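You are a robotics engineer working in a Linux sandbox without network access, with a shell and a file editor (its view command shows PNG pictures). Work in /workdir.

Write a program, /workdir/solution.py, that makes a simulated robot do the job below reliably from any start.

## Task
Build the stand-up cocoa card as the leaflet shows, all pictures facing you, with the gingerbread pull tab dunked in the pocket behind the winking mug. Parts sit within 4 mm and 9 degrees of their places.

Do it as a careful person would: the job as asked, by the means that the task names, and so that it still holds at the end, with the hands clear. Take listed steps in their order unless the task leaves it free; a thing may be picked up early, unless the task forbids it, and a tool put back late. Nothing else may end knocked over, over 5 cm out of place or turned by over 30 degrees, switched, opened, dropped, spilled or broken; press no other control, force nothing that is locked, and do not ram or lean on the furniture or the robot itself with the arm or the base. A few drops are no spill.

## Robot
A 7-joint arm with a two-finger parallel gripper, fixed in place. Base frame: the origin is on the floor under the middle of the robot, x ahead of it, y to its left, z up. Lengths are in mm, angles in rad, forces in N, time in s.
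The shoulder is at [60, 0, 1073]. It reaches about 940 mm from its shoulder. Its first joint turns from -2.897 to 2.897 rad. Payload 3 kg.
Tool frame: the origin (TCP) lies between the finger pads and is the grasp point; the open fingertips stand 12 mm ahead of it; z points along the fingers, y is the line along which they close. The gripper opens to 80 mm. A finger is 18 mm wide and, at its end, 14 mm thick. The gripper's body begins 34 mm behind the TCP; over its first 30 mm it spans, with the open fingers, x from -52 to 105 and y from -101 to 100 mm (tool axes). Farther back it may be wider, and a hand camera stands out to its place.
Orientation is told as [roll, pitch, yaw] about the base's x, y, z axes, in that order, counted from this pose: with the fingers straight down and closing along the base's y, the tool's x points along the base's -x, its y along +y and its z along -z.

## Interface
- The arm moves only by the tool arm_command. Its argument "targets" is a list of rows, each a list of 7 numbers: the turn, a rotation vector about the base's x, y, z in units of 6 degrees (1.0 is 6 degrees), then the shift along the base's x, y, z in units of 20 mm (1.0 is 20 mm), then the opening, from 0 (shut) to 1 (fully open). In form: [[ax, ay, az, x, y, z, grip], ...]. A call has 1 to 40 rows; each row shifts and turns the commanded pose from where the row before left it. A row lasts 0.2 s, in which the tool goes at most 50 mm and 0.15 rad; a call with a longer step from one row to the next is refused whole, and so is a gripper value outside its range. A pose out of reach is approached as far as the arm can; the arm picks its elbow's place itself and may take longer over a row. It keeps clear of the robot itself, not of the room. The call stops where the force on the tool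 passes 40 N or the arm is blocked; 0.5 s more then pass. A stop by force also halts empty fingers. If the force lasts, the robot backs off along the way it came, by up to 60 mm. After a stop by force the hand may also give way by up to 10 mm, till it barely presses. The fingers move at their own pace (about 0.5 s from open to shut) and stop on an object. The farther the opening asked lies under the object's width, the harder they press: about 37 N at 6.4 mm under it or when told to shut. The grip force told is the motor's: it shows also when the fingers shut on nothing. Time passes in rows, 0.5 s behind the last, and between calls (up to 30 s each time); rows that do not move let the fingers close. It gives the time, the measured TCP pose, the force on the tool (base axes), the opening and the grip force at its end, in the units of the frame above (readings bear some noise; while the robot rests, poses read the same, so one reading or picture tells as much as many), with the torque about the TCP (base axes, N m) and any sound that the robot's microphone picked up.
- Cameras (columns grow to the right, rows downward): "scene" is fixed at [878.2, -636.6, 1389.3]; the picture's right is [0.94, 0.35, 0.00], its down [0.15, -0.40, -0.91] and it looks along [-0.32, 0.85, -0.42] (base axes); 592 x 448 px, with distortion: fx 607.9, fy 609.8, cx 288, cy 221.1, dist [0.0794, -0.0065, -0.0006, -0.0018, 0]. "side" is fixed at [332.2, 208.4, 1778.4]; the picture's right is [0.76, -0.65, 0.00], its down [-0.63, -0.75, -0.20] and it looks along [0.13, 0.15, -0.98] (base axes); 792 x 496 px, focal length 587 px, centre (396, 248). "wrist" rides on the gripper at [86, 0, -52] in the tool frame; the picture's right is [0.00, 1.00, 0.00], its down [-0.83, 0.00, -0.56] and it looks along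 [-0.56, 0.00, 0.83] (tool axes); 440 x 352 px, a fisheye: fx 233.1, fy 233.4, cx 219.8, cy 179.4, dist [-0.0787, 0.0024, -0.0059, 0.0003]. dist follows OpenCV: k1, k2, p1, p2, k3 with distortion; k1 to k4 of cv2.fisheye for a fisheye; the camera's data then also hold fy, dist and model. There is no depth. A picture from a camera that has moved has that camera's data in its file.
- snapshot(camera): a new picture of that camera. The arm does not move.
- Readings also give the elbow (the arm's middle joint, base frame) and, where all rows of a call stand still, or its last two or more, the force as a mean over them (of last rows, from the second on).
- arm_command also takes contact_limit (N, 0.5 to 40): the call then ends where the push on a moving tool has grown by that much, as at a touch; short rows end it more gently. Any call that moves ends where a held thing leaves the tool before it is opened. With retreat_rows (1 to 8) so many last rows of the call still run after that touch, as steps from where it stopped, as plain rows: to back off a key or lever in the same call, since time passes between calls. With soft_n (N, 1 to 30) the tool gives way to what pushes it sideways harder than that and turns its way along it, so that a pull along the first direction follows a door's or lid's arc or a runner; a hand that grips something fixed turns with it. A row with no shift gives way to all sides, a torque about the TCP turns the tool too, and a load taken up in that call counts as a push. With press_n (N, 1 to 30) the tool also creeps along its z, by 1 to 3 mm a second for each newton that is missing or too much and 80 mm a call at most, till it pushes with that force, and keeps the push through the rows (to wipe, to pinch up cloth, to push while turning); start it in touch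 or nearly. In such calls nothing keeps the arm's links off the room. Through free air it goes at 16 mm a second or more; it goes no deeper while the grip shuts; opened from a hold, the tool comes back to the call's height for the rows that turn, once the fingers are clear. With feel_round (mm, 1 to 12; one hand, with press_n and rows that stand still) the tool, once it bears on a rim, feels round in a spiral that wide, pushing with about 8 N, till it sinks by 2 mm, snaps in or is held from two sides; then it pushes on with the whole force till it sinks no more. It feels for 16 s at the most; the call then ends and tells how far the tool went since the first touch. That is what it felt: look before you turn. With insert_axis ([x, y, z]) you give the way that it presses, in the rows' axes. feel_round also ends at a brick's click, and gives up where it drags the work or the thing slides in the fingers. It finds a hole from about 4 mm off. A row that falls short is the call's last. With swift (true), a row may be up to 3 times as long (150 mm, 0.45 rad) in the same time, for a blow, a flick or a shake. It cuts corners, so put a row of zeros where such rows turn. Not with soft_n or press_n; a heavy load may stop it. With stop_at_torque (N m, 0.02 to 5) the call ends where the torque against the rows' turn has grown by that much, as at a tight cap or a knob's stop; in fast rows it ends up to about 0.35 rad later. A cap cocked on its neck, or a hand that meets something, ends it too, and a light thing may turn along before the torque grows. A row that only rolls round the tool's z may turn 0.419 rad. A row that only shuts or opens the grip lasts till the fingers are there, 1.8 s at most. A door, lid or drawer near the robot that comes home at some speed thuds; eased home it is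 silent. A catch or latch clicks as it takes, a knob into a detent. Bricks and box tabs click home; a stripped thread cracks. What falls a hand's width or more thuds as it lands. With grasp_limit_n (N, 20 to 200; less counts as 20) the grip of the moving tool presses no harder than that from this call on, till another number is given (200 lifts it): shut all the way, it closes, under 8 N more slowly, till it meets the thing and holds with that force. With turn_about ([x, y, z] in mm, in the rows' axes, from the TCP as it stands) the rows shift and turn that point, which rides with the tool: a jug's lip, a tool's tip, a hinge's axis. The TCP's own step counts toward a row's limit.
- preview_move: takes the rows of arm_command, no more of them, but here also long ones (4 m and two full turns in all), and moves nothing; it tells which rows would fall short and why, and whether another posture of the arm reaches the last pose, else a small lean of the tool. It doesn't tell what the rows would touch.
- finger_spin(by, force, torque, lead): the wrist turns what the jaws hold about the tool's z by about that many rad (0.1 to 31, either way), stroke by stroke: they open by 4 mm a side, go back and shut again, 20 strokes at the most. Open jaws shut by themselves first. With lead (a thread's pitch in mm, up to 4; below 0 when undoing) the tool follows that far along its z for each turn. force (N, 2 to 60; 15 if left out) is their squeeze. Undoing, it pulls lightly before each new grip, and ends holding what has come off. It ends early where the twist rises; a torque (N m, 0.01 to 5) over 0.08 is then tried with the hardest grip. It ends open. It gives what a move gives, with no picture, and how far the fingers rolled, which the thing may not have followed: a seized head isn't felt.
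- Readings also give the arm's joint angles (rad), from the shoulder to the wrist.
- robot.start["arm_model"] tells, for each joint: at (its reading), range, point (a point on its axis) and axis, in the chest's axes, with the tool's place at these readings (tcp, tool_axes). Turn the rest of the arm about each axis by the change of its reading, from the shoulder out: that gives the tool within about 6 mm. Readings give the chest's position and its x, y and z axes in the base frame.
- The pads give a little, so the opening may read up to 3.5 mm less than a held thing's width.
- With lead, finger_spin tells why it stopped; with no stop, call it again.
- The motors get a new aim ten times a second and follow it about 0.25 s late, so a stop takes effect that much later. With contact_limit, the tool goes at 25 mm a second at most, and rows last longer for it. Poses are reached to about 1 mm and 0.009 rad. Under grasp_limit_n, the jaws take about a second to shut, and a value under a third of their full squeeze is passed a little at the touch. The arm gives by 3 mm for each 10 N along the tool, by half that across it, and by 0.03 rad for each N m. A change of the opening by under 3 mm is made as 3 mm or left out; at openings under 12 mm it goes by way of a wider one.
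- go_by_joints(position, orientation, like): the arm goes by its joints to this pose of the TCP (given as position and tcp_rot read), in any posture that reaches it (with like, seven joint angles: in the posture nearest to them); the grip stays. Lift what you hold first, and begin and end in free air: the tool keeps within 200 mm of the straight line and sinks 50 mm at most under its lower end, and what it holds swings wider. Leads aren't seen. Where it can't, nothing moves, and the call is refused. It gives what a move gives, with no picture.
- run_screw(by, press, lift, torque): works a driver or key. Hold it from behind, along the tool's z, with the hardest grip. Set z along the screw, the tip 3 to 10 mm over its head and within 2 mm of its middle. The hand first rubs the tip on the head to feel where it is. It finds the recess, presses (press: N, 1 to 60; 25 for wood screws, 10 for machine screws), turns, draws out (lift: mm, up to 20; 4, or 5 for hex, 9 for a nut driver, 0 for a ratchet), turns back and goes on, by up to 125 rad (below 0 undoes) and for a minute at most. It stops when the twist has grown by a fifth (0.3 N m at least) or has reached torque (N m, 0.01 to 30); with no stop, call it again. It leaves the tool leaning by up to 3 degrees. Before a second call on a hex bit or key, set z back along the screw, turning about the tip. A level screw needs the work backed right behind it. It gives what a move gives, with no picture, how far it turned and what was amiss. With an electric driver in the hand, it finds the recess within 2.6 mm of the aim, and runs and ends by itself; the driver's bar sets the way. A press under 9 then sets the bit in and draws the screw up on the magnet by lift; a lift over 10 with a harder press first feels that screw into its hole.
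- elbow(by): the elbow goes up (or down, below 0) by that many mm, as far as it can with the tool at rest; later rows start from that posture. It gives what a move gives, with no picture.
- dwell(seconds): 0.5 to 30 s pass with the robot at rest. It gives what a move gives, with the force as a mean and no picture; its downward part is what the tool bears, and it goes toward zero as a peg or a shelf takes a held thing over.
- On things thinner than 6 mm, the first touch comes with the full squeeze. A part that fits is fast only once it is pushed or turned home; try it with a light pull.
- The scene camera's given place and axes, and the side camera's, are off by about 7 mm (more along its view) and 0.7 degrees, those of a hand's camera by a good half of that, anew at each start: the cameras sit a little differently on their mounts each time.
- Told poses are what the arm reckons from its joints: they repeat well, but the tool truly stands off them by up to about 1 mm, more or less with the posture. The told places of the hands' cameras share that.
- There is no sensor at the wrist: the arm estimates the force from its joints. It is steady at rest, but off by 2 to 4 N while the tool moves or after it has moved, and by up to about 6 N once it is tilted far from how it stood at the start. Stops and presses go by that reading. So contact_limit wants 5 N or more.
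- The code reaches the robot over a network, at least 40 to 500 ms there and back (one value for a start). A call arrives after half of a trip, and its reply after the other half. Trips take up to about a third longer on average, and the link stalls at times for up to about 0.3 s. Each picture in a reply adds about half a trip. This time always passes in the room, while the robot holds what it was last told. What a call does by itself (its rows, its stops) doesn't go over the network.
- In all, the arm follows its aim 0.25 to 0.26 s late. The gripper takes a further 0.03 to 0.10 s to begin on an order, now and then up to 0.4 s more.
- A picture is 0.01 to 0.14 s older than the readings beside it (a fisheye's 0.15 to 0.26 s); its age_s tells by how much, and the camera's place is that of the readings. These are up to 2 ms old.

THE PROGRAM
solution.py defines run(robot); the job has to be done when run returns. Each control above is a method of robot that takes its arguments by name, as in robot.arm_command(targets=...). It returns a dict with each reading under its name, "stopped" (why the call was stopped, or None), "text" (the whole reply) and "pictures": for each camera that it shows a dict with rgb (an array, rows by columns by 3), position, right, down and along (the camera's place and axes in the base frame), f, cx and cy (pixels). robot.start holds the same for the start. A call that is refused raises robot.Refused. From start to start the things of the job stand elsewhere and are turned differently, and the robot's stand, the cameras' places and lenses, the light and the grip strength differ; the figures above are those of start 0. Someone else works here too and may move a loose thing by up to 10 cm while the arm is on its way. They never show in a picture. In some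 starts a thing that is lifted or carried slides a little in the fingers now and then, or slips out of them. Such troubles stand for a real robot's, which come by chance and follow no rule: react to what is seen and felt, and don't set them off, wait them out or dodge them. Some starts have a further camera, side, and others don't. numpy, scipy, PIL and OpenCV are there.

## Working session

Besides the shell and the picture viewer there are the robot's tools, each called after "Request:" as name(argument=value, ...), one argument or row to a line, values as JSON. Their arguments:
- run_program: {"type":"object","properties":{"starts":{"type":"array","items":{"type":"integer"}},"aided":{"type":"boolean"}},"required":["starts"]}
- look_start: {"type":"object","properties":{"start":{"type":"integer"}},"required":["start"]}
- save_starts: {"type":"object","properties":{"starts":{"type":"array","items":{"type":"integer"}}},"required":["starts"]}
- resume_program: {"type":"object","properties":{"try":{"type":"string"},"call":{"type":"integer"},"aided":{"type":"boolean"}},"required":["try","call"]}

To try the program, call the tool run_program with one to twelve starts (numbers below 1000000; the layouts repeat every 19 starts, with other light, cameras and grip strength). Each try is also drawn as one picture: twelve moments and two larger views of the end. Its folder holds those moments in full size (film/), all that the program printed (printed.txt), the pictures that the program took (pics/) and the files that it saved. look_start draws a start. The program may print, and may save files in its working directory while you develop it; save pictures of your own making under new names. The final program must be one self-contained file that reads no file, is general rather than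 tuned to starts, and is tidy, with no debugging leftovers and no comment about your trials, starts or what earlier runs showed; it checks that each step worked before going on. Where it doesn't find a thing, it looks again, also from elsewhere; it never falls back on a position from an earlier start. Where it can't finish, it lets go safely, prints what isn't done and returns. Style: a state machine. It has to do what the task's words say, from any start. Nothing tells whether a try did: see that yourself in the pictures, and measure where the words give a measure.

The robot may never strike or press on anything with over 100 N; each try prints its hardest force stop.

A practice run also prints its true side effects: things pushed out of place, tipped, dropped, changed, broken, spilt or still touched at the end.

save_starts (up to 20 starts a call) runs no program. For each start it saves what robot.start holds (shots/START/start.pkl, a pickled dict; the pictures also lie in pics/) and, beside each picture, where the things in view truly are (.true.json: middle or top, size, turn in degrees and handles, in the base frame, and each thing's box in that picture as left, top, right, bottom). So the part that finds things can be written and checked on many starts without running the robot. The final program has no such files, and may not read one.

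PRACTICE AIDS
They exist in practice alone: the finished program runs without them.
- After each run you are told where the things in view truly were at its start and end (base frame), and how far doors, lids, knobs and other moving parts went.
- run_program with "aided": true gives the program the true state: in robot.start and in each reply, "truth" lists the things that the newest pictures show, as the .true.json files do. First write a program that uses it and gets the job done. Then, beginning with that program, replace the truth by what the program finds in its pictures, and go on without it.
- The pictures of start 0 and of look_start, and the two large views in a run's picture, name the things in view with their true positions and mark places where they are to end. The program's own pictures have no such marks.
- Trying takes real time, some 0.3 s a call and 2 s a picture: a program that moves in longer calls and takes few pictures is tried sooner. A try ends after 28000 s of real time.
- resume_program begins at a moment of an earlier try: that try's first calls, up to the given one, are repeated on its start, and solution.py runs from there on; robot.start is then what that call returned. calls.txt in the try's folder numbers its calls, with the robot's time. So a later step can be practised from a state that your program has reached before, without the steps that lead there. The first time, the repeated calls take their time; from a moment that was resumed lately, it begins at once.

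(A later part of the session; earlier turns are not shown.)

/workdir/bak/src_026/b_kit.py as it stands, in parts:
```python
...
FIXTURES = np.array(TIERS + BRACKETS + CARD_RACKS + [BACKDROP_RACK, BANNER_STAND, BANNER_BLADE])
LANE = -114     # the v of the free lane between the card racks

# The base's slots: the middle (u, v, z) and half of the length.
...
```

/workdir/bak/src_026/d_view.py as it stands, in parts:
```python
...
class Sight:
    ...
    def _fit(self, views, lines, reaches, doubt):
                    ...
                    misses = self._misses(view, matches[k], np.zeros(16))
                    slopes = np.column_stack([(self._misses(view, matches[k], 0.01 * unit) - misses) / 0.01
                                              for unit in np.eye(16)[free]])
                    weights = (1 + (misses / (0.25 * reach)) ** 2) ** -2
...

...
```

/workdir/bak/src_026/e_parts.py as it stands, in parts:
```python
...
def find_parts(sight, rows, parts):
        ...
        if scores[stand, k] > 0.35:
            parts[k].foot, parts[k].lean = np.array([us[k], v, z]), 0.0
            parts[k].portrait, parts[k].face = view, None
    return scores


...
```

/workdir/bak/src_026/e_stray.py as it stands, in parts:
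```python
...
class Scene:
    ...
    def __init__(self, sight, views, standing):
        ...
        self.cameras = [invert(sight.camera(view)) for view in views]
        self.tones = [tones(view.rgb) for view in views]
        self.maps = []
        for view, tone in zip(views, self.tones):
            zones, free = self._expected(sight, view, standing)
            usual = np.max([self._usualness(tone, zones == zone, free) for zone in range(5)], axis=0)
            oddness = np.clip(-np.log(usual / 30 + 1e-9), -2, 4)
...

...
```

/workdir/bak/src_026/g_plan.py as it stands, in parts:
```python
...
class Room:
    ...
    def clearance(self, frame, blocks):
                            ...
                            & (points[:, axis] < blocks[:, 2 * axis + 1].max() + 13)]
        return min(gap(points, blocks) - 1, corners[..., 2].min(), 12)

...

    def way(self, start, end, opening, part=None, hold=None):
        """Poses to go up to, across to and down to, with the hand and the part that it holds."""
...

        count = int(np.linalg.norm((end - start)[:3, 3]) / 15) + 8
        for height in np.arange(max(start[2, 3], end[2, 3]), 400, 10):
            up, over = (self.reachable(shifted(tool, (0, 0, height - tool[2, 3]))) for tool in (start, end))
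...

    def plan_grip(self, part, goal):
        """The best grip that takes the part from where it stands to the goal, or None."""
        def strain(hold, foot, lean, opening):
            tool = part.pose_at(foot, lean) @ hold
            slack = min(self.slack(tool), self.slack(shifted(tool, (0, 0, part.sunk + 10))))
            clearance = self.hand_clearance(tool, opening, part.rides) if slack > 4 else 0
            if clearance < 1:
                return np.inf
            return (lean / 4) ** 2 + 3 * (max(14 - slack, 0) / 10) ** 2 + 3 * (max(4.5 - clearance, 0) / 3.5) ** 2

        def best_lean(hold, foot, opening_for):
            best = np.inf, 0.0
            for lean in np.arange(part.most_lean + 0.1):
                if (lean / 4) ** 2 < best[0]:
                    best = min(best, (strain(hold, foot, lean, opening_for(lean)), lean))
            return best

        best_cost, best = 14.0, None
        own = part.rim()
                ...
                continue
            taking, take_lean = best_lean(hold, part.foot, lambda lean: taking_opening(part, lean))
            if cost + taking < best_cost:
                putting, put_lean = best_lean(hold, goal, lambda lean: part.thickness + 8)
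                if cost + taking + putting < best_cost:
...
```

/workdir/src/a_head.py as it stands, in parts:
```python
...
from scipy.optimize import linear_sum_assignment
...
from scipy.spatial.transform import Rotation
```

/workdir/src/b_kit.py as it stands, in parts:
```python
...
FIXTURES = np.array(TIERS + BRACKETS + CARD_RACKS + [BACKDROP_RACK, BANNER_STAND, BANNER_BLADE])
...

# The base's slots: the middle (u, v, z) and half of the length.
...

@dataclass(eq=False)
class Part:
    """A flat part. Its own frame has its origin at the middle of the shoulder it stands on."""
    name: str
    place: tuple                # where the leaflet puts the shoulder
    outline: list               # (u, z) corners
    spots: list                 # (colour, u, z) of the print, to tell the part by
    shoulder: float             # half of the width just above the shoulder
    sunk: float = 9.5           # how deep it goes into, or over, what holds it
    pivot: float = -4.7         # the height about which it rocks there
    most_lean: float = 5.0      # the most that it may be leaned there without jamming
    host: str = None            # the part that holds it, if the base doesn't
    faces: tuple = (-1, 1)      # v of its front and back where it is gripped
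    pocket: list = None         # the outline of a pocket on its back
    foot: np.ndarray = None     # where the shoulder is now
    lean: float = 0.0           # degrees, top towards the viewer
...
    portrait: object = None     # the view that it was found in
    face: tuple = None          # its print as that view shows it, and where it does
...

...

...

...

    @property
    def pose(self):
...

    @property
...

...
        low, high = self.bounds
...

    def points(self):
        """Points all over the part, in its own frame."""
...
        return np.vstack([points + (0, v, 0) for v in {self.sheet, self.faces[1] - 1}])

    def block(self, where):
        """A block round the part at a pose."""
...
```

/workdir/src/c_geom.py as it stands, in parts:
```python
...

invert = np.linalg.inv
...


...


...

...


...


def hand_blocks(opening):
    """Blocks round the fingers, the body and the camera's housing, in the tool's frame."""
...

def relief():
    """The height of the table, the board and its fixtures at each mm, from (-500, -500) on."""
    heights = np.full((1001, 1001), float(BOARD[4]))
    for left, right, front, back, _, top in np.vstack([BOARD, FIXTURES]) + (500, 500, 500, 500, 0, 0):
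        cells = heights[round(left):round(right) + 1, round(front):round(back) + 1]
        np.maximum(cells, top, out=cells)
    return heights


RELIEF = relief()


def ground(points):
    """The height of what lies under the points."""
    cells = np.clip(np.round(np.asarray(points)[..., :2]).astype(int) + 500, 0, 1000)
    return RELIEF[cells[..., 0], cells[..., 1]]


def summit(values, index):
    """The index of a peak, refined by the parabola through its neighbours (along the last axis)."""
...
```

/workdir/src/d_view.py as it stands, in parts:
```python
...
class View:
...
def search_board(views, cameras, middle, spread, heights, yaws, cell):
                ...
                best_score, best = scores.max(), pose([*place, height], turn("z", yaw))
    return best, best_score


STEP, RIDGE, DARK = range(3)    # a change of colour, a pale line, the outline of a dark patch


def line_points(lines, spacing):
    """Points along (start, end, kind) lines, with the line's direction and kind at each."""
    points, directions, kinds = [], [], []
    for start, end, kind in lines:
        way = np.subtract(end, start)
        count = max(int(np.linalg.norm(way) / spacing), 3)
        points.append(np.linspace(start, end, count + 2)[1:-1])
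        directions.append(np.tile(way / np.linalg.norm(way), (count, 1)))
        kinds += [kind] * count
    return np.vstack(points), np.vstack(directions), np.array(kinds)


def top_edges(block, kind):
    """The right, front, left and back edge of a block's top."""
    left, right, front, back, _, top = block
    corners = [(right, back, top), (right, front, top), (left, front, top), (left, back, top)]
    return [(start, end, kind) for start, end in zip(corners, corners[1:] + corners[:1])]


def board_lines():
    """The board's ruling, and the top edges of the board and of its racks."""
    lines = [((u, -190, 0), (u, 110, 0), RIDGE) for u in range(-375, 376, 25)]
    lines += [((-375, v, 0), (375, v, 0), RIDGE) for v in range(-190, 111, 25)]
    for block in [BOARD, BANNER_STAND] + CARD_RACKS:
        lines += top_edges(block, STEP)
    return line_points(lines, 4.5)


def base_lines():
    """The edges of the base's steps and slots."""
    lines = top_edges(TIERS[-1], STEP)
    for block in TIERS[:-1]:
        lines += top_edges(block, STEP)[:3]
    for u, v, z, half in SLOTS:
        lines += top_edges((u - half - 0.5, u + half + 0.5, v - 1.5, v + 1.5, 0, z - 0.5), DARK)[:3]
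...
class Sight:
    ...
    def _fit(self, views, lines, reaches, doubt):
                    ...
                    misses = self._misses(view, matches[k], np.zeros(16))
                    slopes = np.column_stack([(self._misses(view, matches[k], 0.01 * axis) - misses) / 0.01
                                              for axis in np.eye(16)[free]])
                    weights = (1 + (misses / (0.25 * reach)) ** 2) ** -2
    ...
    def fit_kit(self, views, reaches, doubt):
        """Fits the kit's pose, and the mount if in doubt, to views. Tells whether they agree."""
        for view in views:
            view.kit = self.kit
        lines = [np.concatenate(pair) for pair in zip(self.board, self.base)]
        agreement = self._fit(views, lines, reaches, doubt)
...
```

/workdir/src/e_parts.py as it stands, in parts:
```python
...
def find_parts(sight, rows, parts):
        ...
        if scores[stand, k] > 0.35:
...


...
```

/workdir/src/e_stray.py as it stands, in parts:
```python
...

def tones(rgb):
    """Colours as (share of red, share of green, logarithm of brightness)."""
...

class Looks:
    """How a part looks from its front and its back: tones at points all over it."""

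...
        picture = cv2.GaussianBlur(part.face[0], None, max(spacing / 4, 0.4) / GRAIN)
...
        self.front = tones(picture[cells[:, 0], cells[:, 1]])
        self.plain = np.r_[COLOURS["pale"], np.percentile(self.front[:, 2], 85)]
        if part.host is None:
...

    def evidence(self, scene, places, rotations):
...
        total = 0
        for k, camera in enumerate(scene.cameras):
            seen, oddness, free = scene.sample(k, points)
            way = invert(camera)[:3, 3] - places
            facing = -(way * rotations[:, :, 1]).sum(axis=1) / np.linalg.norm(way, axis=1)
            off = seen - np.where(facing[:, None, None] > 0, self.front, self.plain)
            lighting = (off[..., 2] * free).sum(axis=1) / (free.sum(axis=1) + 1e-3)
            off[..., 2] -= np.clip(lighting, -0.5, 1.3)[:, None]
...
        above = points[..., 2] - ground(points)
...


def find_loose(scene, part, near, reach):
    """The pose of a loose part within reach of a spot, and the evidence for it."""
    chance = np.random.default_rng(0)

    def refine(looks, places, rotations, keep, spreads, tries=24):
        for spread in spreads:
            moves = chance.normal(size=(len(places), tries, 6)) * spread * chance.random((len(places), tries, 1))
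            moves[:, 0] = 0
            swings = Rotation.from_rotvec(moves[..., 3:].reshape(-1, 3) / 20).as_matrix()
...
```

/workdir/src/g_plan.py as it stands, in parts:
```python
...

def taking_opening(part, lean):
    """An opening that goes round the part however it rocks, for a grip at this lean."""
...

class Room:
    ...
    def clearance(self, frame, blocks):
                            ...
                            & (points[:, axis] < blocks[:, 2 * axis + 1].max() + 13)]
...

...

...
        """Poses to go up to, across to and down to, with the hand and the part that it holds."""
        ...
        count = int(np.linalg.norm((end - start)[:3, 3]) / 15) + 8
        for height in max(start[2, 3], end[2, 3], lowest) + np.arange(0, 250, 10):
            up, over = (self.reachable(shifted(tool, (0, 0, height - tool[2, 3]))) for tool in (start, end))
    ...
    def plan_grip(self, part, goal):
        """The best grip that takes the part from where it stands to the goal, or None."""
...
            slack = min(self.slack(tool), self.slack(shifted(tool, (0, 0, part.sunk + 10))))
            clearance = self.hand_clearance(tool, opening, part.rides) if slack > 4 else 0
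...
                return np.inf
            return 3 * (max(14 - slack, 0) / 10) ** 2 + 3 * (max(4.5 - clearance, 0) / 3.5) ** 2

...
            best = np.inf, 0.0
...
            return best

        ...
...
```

```bash
cd /workdir && mkdir -p bak && cp -r src bak/src_026 && python3 - <<'E'
def sub(f,*pairs):
    s=open(f).read()
    for a,b in pairs:
        assert a in s,(f,a)
        s=s.replace(a,b)
    open(f,'w').write(s)

sub('src/b_kit.py',
('''LANE = -114     # the v of the free lane between the card racks
''','''LANES = (-178, -114)        # the v of the free lanes before and between the card racks
CLEARING = (0, -158)        # the middle of the free board before the base
'''),
('''    portrait: object = None ''','''    loose: np.ndarray = None    # its pose, if it was found out of its seat
    portrait: object = None '''),
('''    @property
    def pose(self):
        return self.pose_at(self.foot, self.lean)
''','''    def stance(self, lean):
        """Its pose where it stands, rocked to a lean."""
        if self.loose is None:
            return self.pose_at(self.foot, lean)
        hinge, axis = apply(self.loose, (0, 0, self.lowest)), np.cross(self.loose[:3, 1], UP)
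        swing = Rotation.from_rotvec(unit(axis) * np.radians(lean - self.lean)).as_matrix()
        return pose(hinge, swing) @ pose(-hinge) @ self.loose

    def stand(self, foot, lean=0.0):
        self.foot, self.lean, self.loose = np.array(foot, float), lean, None

    def lie(self, where):
        self.foot, self.lean, self.loose = where[:3, 3], np.degrees(np.arcsin(where[2, 1])), where

    @property
    def pose(self):
        return self.stance(self.lean)
'''),
('''    def points(self):
        """Points all over the part, in its own frame."""
        low, high = self.bounds
        inner = mesh(np.arange(low[0], high[0], 8), [0], np.arange(0, high[1], 8)).reshape(-1, 3)
        points = np.vstack([self.rim(), inner[self.covers(inner[:, ::2])]])
''','''    def spread(self, spacing):
        """Points evenly over its sheet, with the tab, in its own frame."""
        low, high = self.bounds
        points = mesh(np.arange(low[0] + spacing / 2, high[0], spacing), [self.sheet],
                      np.arange(self.lowest + spacing / 2, high[1], spacing)).reshape(-1, 3)
        return points[np.where(points[:, 2] < 0, np.abs(points[:, 0]) < self.tab, self.covers(points[:, ::2]))]

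    def points(self):
        """Points all over the part, in its own frame."""
        points = np.vstack([self.rim(), self.spread(8) * (1, 0, 1)])
'''),
)

sub('src/c_geom.py',
('''invert = np.linalg.inv
''','''invert = np.linalg.inv
UP = np.array([0, 0, 1.0])
FINGERTIP = 11.3    # how far the fingertips stand ahead of the tool's origin


def unit(vector):
    return np.asarray(vector) / (np.linalg.norm(vector) + 1e-9)
'''),
('''def hand_blocks(opening):''','''def hand_yaw(tool):
    """The hand's yaw, counted so that the middle of the wrist's range is at -90."""
    return (np.degrees(np.arctan2(tool[1, 0], tool[0, 0])) + 270) % 360 - 270


def touching(point, rotation):
    """The tool's pose that puts the lowest edge of the shut fingertips at a point."""
    corners = mesh([-9, 9], [-14, 14], [FINGERTIP]).reshape(-1, 3) @ rotation.T
    return pose(point - corners[corners[:, 2] < corners[:, 2].min() + 1].mean(axis=0), rotation)


def hand_blocks(opening):'''),
('''def summit(values''','''def relief():
    """The height of the table, the board and its fixtures at each mm, from (-500, -500) on."""
    heights = np.full((1001, 1001), float(BOARD[4]))
    for left, right, front, back, _, top in np.vstack([BOARD, FIXTURES]) + (500, 500, 500, 500, 0, 0):
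        cells = heights[round(left):round(right) + 1, round(front):round(back) + 1]
        np.maximum(cells, top, out=cells)
    return heights


RELIEF = relief()


def ground(points):
    """The height of what lies under the points."""
    cells = np.clip(np.round(np.asarray(points)[..., :2]).astype(int) + 500, 0, 1000)
    return RELIEF[cells[..., 0], cells[..., 1]]


def summit(values'''))

sub('src/d_view.py',('0.01 * unit) - misses','0.01 * axis) - misses'),('for unit in np.eye(16)','for axis in np.eye(16)'))

sub('src/e_parts.py',
('''            parts[k].foot, parts[k].lean = np.array([us[k], v, z]), 0.0
''','''            parts[k].stand((us[k], v, z))
'''),('''            parts[k].portrait, parts[k].face = view, None
    return scores
''','''            parts[k].portrait = view
'''))

s=open('src/e_stray.py').read()
s=s[:s.index('def relief')]+s[s.index('def tones'):s.index('class Looks')]+'''class Looks:
    """How a part looks from its front and its back: tones at points all over it."""

    def __init__(self, part, spacing, strictness):
        points = part.spread(spacing)
        picture = cv2.GaussianBlur(part.face[0], None, max(spacing / 4, 0.4) / GRAIN)
        cells = np.round((np.maximum(points[:, ::2], (-np.inf, 2)) - (part.bounds[0][0], 0)) / GRAIN).astype(int)
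        self.front = tones(picture[cells[:, 0], cells[:, 1]])
        self.plain = np.r_[COLOURS["pale"], np.percentile(self.front[:, 2], 85)]
        if part.host is None:
            self.front[points[:, 2] < 0] = self.plain
        self.points = points - part.middle
        self.tolerance = np.array([0.05, 0.04, 0.35 / strictness])

    def evidence(self, scene, places, rotations):
        """How well the views bear out the part's middle being at each of these poses."""
        points = self.points @ rotations.transpose(0, 2, 1) + places[:, None]
        total = 0
        for k, camera in enumerate(scene.cameras):
            seen, oddness, free = scene.sample(k, points)
            way = invert(camera)[:3, 3] - places
            facing = -(way * rotations[:, :, 1]).sum(axis=1) / np.linalg.norm(way, axis=1)
            off = seen - np.where(facing[:, None, None] > 0, self.front, self.plain)
            lighting = (off[..., 2] * free).sum(axis=1) / (free.sum(axis=1) + 1e-3)
            off[..., 2] -= np.clip(lighting, -0.5, 1.3)[:, None]
            unlike = np.minimum(off ** 2 @ self.tolerance ** -2 / 2, 3)
            total = total + (oddness - unlike * free).mean(axis=1) * (np.abs(facing) + 0.05)
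        above = points[..., 2] - ground(points)
        sunk, afloat = np.maximum(0.5 - above, 0).mean(axis=1), np.maximum(above.min(axis=1) - 3, 0)
        return total / len(scene.cameras) - sunk - 0.1 * afloat - 0.01 * np.maximum(above.mean(axis=1), 0)


def find_loose(scene, part, near, reach):
    """The pose of a loose part within reach of a spot, and the evidence for it."""
    chance = np.random.default_rng(0)

    def refine(looks, places, rotations, keep, spreads, tries=24):
        for spread in spreads:
            moves = chance.normal(size=(len(places), tries, 6)) * spread * chance.random((len(places), tries, 1))
            moves[:, 0] = 0
            swings = Rotation.from_rotvec(moves[..., 3:].reshape(-1, 3) / 20).as_matrix()
            places = (places[:, None] + moves[..., :3]).reshape(-1, 3)
            rotations = swings @ np.repeat(rotations, tries, axis=0)
            scores = looks.evidence(scene, places, rotations)
            best = scores.reshape(-1, tries).argmax(axis=1) + tries * np.arange(len(moves))
            places, rotations, scores = places[best], rotations[best], scores[best]
        best = np.argsort(-scores)[:keep]
        return places[best], rotations[best], scores[best[0]]

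    size = np.sqrt(len(part.spread(1)))
    rough, fine = Looks(part, size / 9, 1.0), Looks(part, size / 24, 1.6)
    starts = []
    for spot in scene.odd_spots(near, reach):
        rotations = Rotation.random(3000, random_state=chance).as_matrix()
        there = chance.choice(rough.points, len(rotations)) * chance.uniform(0, 0.8, (len(rotations), 1))
        places = spot + chance.normal(0, 2, there.shape) - np.einsum("nij,nj->ni", rotations, there)
        best = np.argsort(-rough.evidence(scene, places, rotations))[:30]
        starts.append((places[best], rotations[best]))
    places, rotations, _ = refine(rough, *map(np.concatenate, zip(*starts)), 30, [6, 5, 4, 4, 3, 3])
    places, rotations, _ = refine(rough, places, rotations, 3, [4, 3, 3, 2, 2, 2])
    flips = np.array([np.eye(3)] + [turn(axis, 180) for axis in "xyz"])
    places, rotations = np.repeat(places, 4, axis=0), (rotations[:, None] @ flips).reshape(-1, 3, 3)
    places, rotations, _ = refine(fine, places, rotations, 4, np.geomspace(3, 1, 10))
    places, rotations, score = refine(fine, places, rotations, 1, np.geomspace(2, 0.3, 16))
    return pose(places[0], rotations[0]) @ pose(-part.middle), score


def find_table_edge(sight, views, u):
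    """The v of the table's front edge near this u, or None if the views don't show it."""
    vs, steps = np.arange(BOARD[2] - 110, BOARD[2] - 15, GRAIN), []
    points = mesh(u + np.r_[-70:-30:4, 34:74:4], vs, [BOARD[4]])[:, :, 0]
    for view in views:
        seen = sight.visible(view, points.reshape(-1, 3)).reshape(points.shape[:2])
        slope = gaussian_filter1d(np.log(sight.colours(view, points).sum(axis=2) + 30), 1 / GRAIN, axis=1, order=1)
        steps += [row * clear for row, clear in zip(np.abs(slope) / GRAIN, seen)]
    step = np.percentile(steps, 60, axis=0)
    return vs[0] + GRAIN * summit(step, step.argmax()) if step.max() > 0.04 else None


'''
s=s.replace("        self.tones = [tones(view.rgb) for view in views]\n","").replace('''        for view, tone in zip(views, self.tones):
            zones, free = self._expected(sight, view, standing)
''','''        for view in views:
            tone, (zones, free) = tones(view.rgb), self._expected(sight, view, standing)
''')
open('src/e_stray.py','w').write(s)

sub('src/g_plan.py',
('''def taking_opening(part, lean):
    """An opening that goes round the part however it rocks, for a grip at this lean."""
    return part.thickness + 7 + 2 * (part.height - part.pivot) * np.radians(6 + abs(lean))
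''','''@dataclass
class Stroke:
    """A move of the fingertips: they come down at the start and go level, or nearly, to the end."""
    start: np.ndarray
    end: np.ndarray
    opening: float = 0.0
    twist: float = 0.0      # degrees that the hand turns on the way


def taking_opening(part, lean):
    """An opening that goes round the part however it rocks, for a grip at this lean."""
    askew = abs(lean if part.loose is None else lean - part.lean)
    return min(part.thickness + 7 + 2 * (part.height - part.pivot) * np.radians(6 + askew), 80)
'''),
("return min(gap(points, blocks) - 1, corners[..., 2].min(), 12)","return min(gap(points, blocks) - 1, (corners[..., 2] - np.minimum(ground(corners), 0)).min(), 12)"),
('''    def way(self, start, end, opening, part=None, hold=None):''','''    def way(self, start, end, opening, lowest, part=None, hold=None):'''),
("np.arange(max(start[2, 3], end[2, 3]), 400, 10)","max(start[2, 3], end[2, 3], lowest) + np.arange(0, 250, 10)"),
('''        def strain(hold, foot, lean, opening):
            tool = part.pose_at(foot, lean) @ hold
            slack''','''        def strain(tool, opening):
            slack'''),
('''            if clearance < 1:
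                return np.inf
            return (lean / 4) ** 2 + 3 *''','''            if clearance < 1 or not -225 < hand_yaw(tool) < 35:
                return np.inf
            return 3 *'''),
('''        def best_lean(hold, foot, opening_for):
            best = np.inf, 0.0
            for lean in np.arange(part.most_lean + 0.1):
                if (lean / 4) ** 2 < best[0]:
                    best = min(best, (strain(hold, foot, lean, opening_for(lean)), lean))
            return best

        best_cost''','''        def best_lean(hold, choices):
            best = np.inf, 0.0
            for cost, lean, where, opening in choices:
                if cost < best[0]:
                    best = min(best, (cost + strain(where @ hold, opening), lean))
            return best

        leans = [((lean / 4) ** 2, lean) for lean in np.arange(part.most_lean + 0.1)]
        puts = [(cost, lean, part.pose_at(goal, lean), part.thickness + 8) for cost, lean in leans]
        if part.loose is not None:
            leans = [((by / 12) ** 2, part.lean + by) for by in (0, 5, -5, 10, -10, 17, -17, 24, -24)
                     if abs(part.lean + by) <= max(abs(part.lean), 12)]
        takes = [(cost, lean, part.stance(lean), taking_opening(part, lean)) for cost, lean in leans]
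        best_cost'''),
("best_lean(hold, part.foot, lambda lean: taking_opening(part, lean))","best_lean(hold, takes)"),
("best_lean(hold, goal, lambda lean: part.thickness + 8)","best_lean(hold, puts)"),
('''        return best


def grip_choices''','''        return best

    def may_stroke(self, tool, opening=0.0):
        """Whether the hand has room and reach at a pose where its fingertips are close to things."""
        blocks = hand_blocks(opening)
        blocks[:2, 5] -= 5
        return self.slack(shifted(tool, 25 * UP)) > 4 and self.clearance(tool, blocks) > 2.5

    def free_length(self, tool, way, most):
        """How far, up to the most, the shut hand can go along a way."""
        lengths = np.linspace(0, most, int(most / 8) + 2)
        free = list(itertools.takewhile(lambda length: self.may_stroke(shifted(tool, way * length)), lengths))
        return max(free, default=0.0)

    def plan_topple(self, part):
        """A push that lays a steep part down, towards the clearing if it can; or None."""
        points = apply(part.pose, part.spread(3))
        top = points[points[:, 2] > points[:, 2].max() - 4].mean(axis=0)
        top[2] = points[:, 2].max() - 7
        across = unit(part.pose[:3, 1] * (1, 1, 0))
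        wanted = unit(np.r_[CLEARING, top[2]] - top) / 2 - (0, 1, 0)
        ways = [way for axis in (across, np.cross(across, UP))
                for way in sorted((axis, -axis), key=lambda way: -way @ wanted)]
        for way, (_, rotation) in itertools.product(ways, HAND_TURNS):
            tool = touching(top, rotation)
            depth = np.abs(way @ rotation) @ (9, 14, 4)
            behind = -((points[points[:, 2] > top[2] - 8] - top) @ way).min() + 5
            start = shifted(tool, -way * ((tool[:3, 3] - top) @ way + depth + behind))
            length = behind + ((points - top) @ way).max() + 14
            if self.free_length(start, way, length) == length:
                return Stroke(start, shifted(start, way * length))
        return None

    def plan_drag(self, part, shift):
        """A stroke that presses on a lying part and takes it as far along a shift as can be; or None."""
        points = apply(part.pose, part.spread(3))
        things = self.points[self.points[:, 2] > ground(self.points) + 1]
        near = cKDTree(np.vstack([things, (0, 0, 1000)]))

        def slides(way, length):
            moved = points + way * length
            rising = ground(moved) > np.maximum(points[:, 2] + 2, ground(points))
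            return not rising.any() and near.query(moved)[0].min() > min(near.query(points)[0].min() - 1, 3)

        def gain(way, length):
            return np.linalg.norm(shift) - np.linalg.norm(shift - way * length)

        ways = []
        for way in [unit(shift)] + [turn("z", angle)[:, 0] for angle in range(0, 360, 30)]:
            lengths = np.linspace(0, way @ shift, 30) if way @ shift > 0 else []
            free = list(itertools.takewhile(lambda length: slides(way, length), lengths))
            ways.append((way, max(free, default=0.0)))
        best_worth, best = 0.0, None
        for way, most in sorted(ways, key=lambda item: -gain(*item))[:4]:
            for (doubt, spot), (cost, rotation) in itertools.product(pressing_spots(part, way), HAND_TURNS):
                if gain(way, most) / (1 + doubt + cost) > best_worth:
                    start = touching(spot, rotation)
                    length = self.free_length(start, way, most)
                    if gain(way, length) / (1 + doubt + cost) > best_worth:
                        sinks = np.clip(spot[2] - ground(spot + way * length) - part.thickness, 0,
                                        max(length * (way @ part.pose[:3, 1]) / part.pose[2, 1], 0))
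                        best_worth = gain(way, length) / (1 + doubt + cost)
                        best = Stroke(start, shifted(start, way * length - UP * sinks))
        return best

    def plan_twist(self, part, shift, angle):
        """A stroke with a finger on each end of a flat part that turns it; or None."""
        low, high = part.bounds
        length, axis = max((high[0] - low[0], 0), (high[1] - part.lowest, 2))
        opening = np.clip(length - 22, 14, 70)
        middle = apply(part.pose, part.middle + (0, np.mean(part.faces), 0)) + UP * (FINGERTIP + part.thickness / 2)
        along = np.degrees(np.arctan2(*part.pose[1::-1, axis])) - 90
        yaws = [yaw for yaw in along + np.arange(-2, 2) * 180 if -215 < yaw < 25]
        twists = [(yaw, np.clip(yaw + by, -215, 25) - yaw, by) for yaw in yaws
                  for by in (angle, angle - np.sign(angle) * 360)]
        for yaw, twist, _ in sorted(twists, key=lambda item: abs(item[2] - item[1]) + abs(item[2]) / 10):
            if all(self.may_stroke(hand_pose(middle + shift * share, yaw=yaw + twist * share), opening)
                   for share in np.linspace(0, 1, 16)):
                return Stroke(hand_pose(middle, yaw=yaw), hand_pose(middle + shift, yaw=yaw + twist), opening, twist)
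        return None


# The ways to hold the hand for a stroke, each with a cost.
HAND_TURNS = sorted(((abs(lean) / 60 + tilt / 60 + (yaw == -180) / 10, hand_pose((0, 0, 0), tilt, lean, yaw)[:3, :3])
                     for yaw in (-90, 0, -180) for lean in (0, 12, 22, 32, -12) for tilt in (0, 20)),
                    key=lambda choice: choice[0])


def pressing_spots(part, way):
    """Lists (doubt, point) on a lying part's upper side: first where it is wide and borne."""
    own = part.spread(3)
    points = apply(part.pose, own + (0, np.mean(part.faces) - part.sheet, 0))
    around = np.linalg.norm(own[:, None] - own, axis=2) < 7
    above = points[:, 2] - ground(points) - part.thickness / 2
    doubts = (2 * (1 - around.sum(axis=1) / around.sum(axis=1).max()) + np.clip(above - above.min() - 1, 0, 30) / 8
              + (points - points.mean(axis=0)) @ way / 80)
    doubts[points[:, 1] < APRON[2] + 6] = np.inf
    chosen = []
    for k in np.argsort(doubts):
        if doubts[k] < doubts.min() + 1.2 and all(np.linalg.norm(own[k] - own[j]) > 8 for j in chosen):
            chosen.append(k)
    return [(doubts[k] - doubts.min(), points[k] + UP * part.thickness / 2) for k in chosen[:6]]


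def grip_choices'''))
sub('src/a_head.py',("from scipy.spatial.transform","from scipy.spatial import cKDTree\nfrom scipy.spatial.transform"))
E
```

```text
(no output)
```

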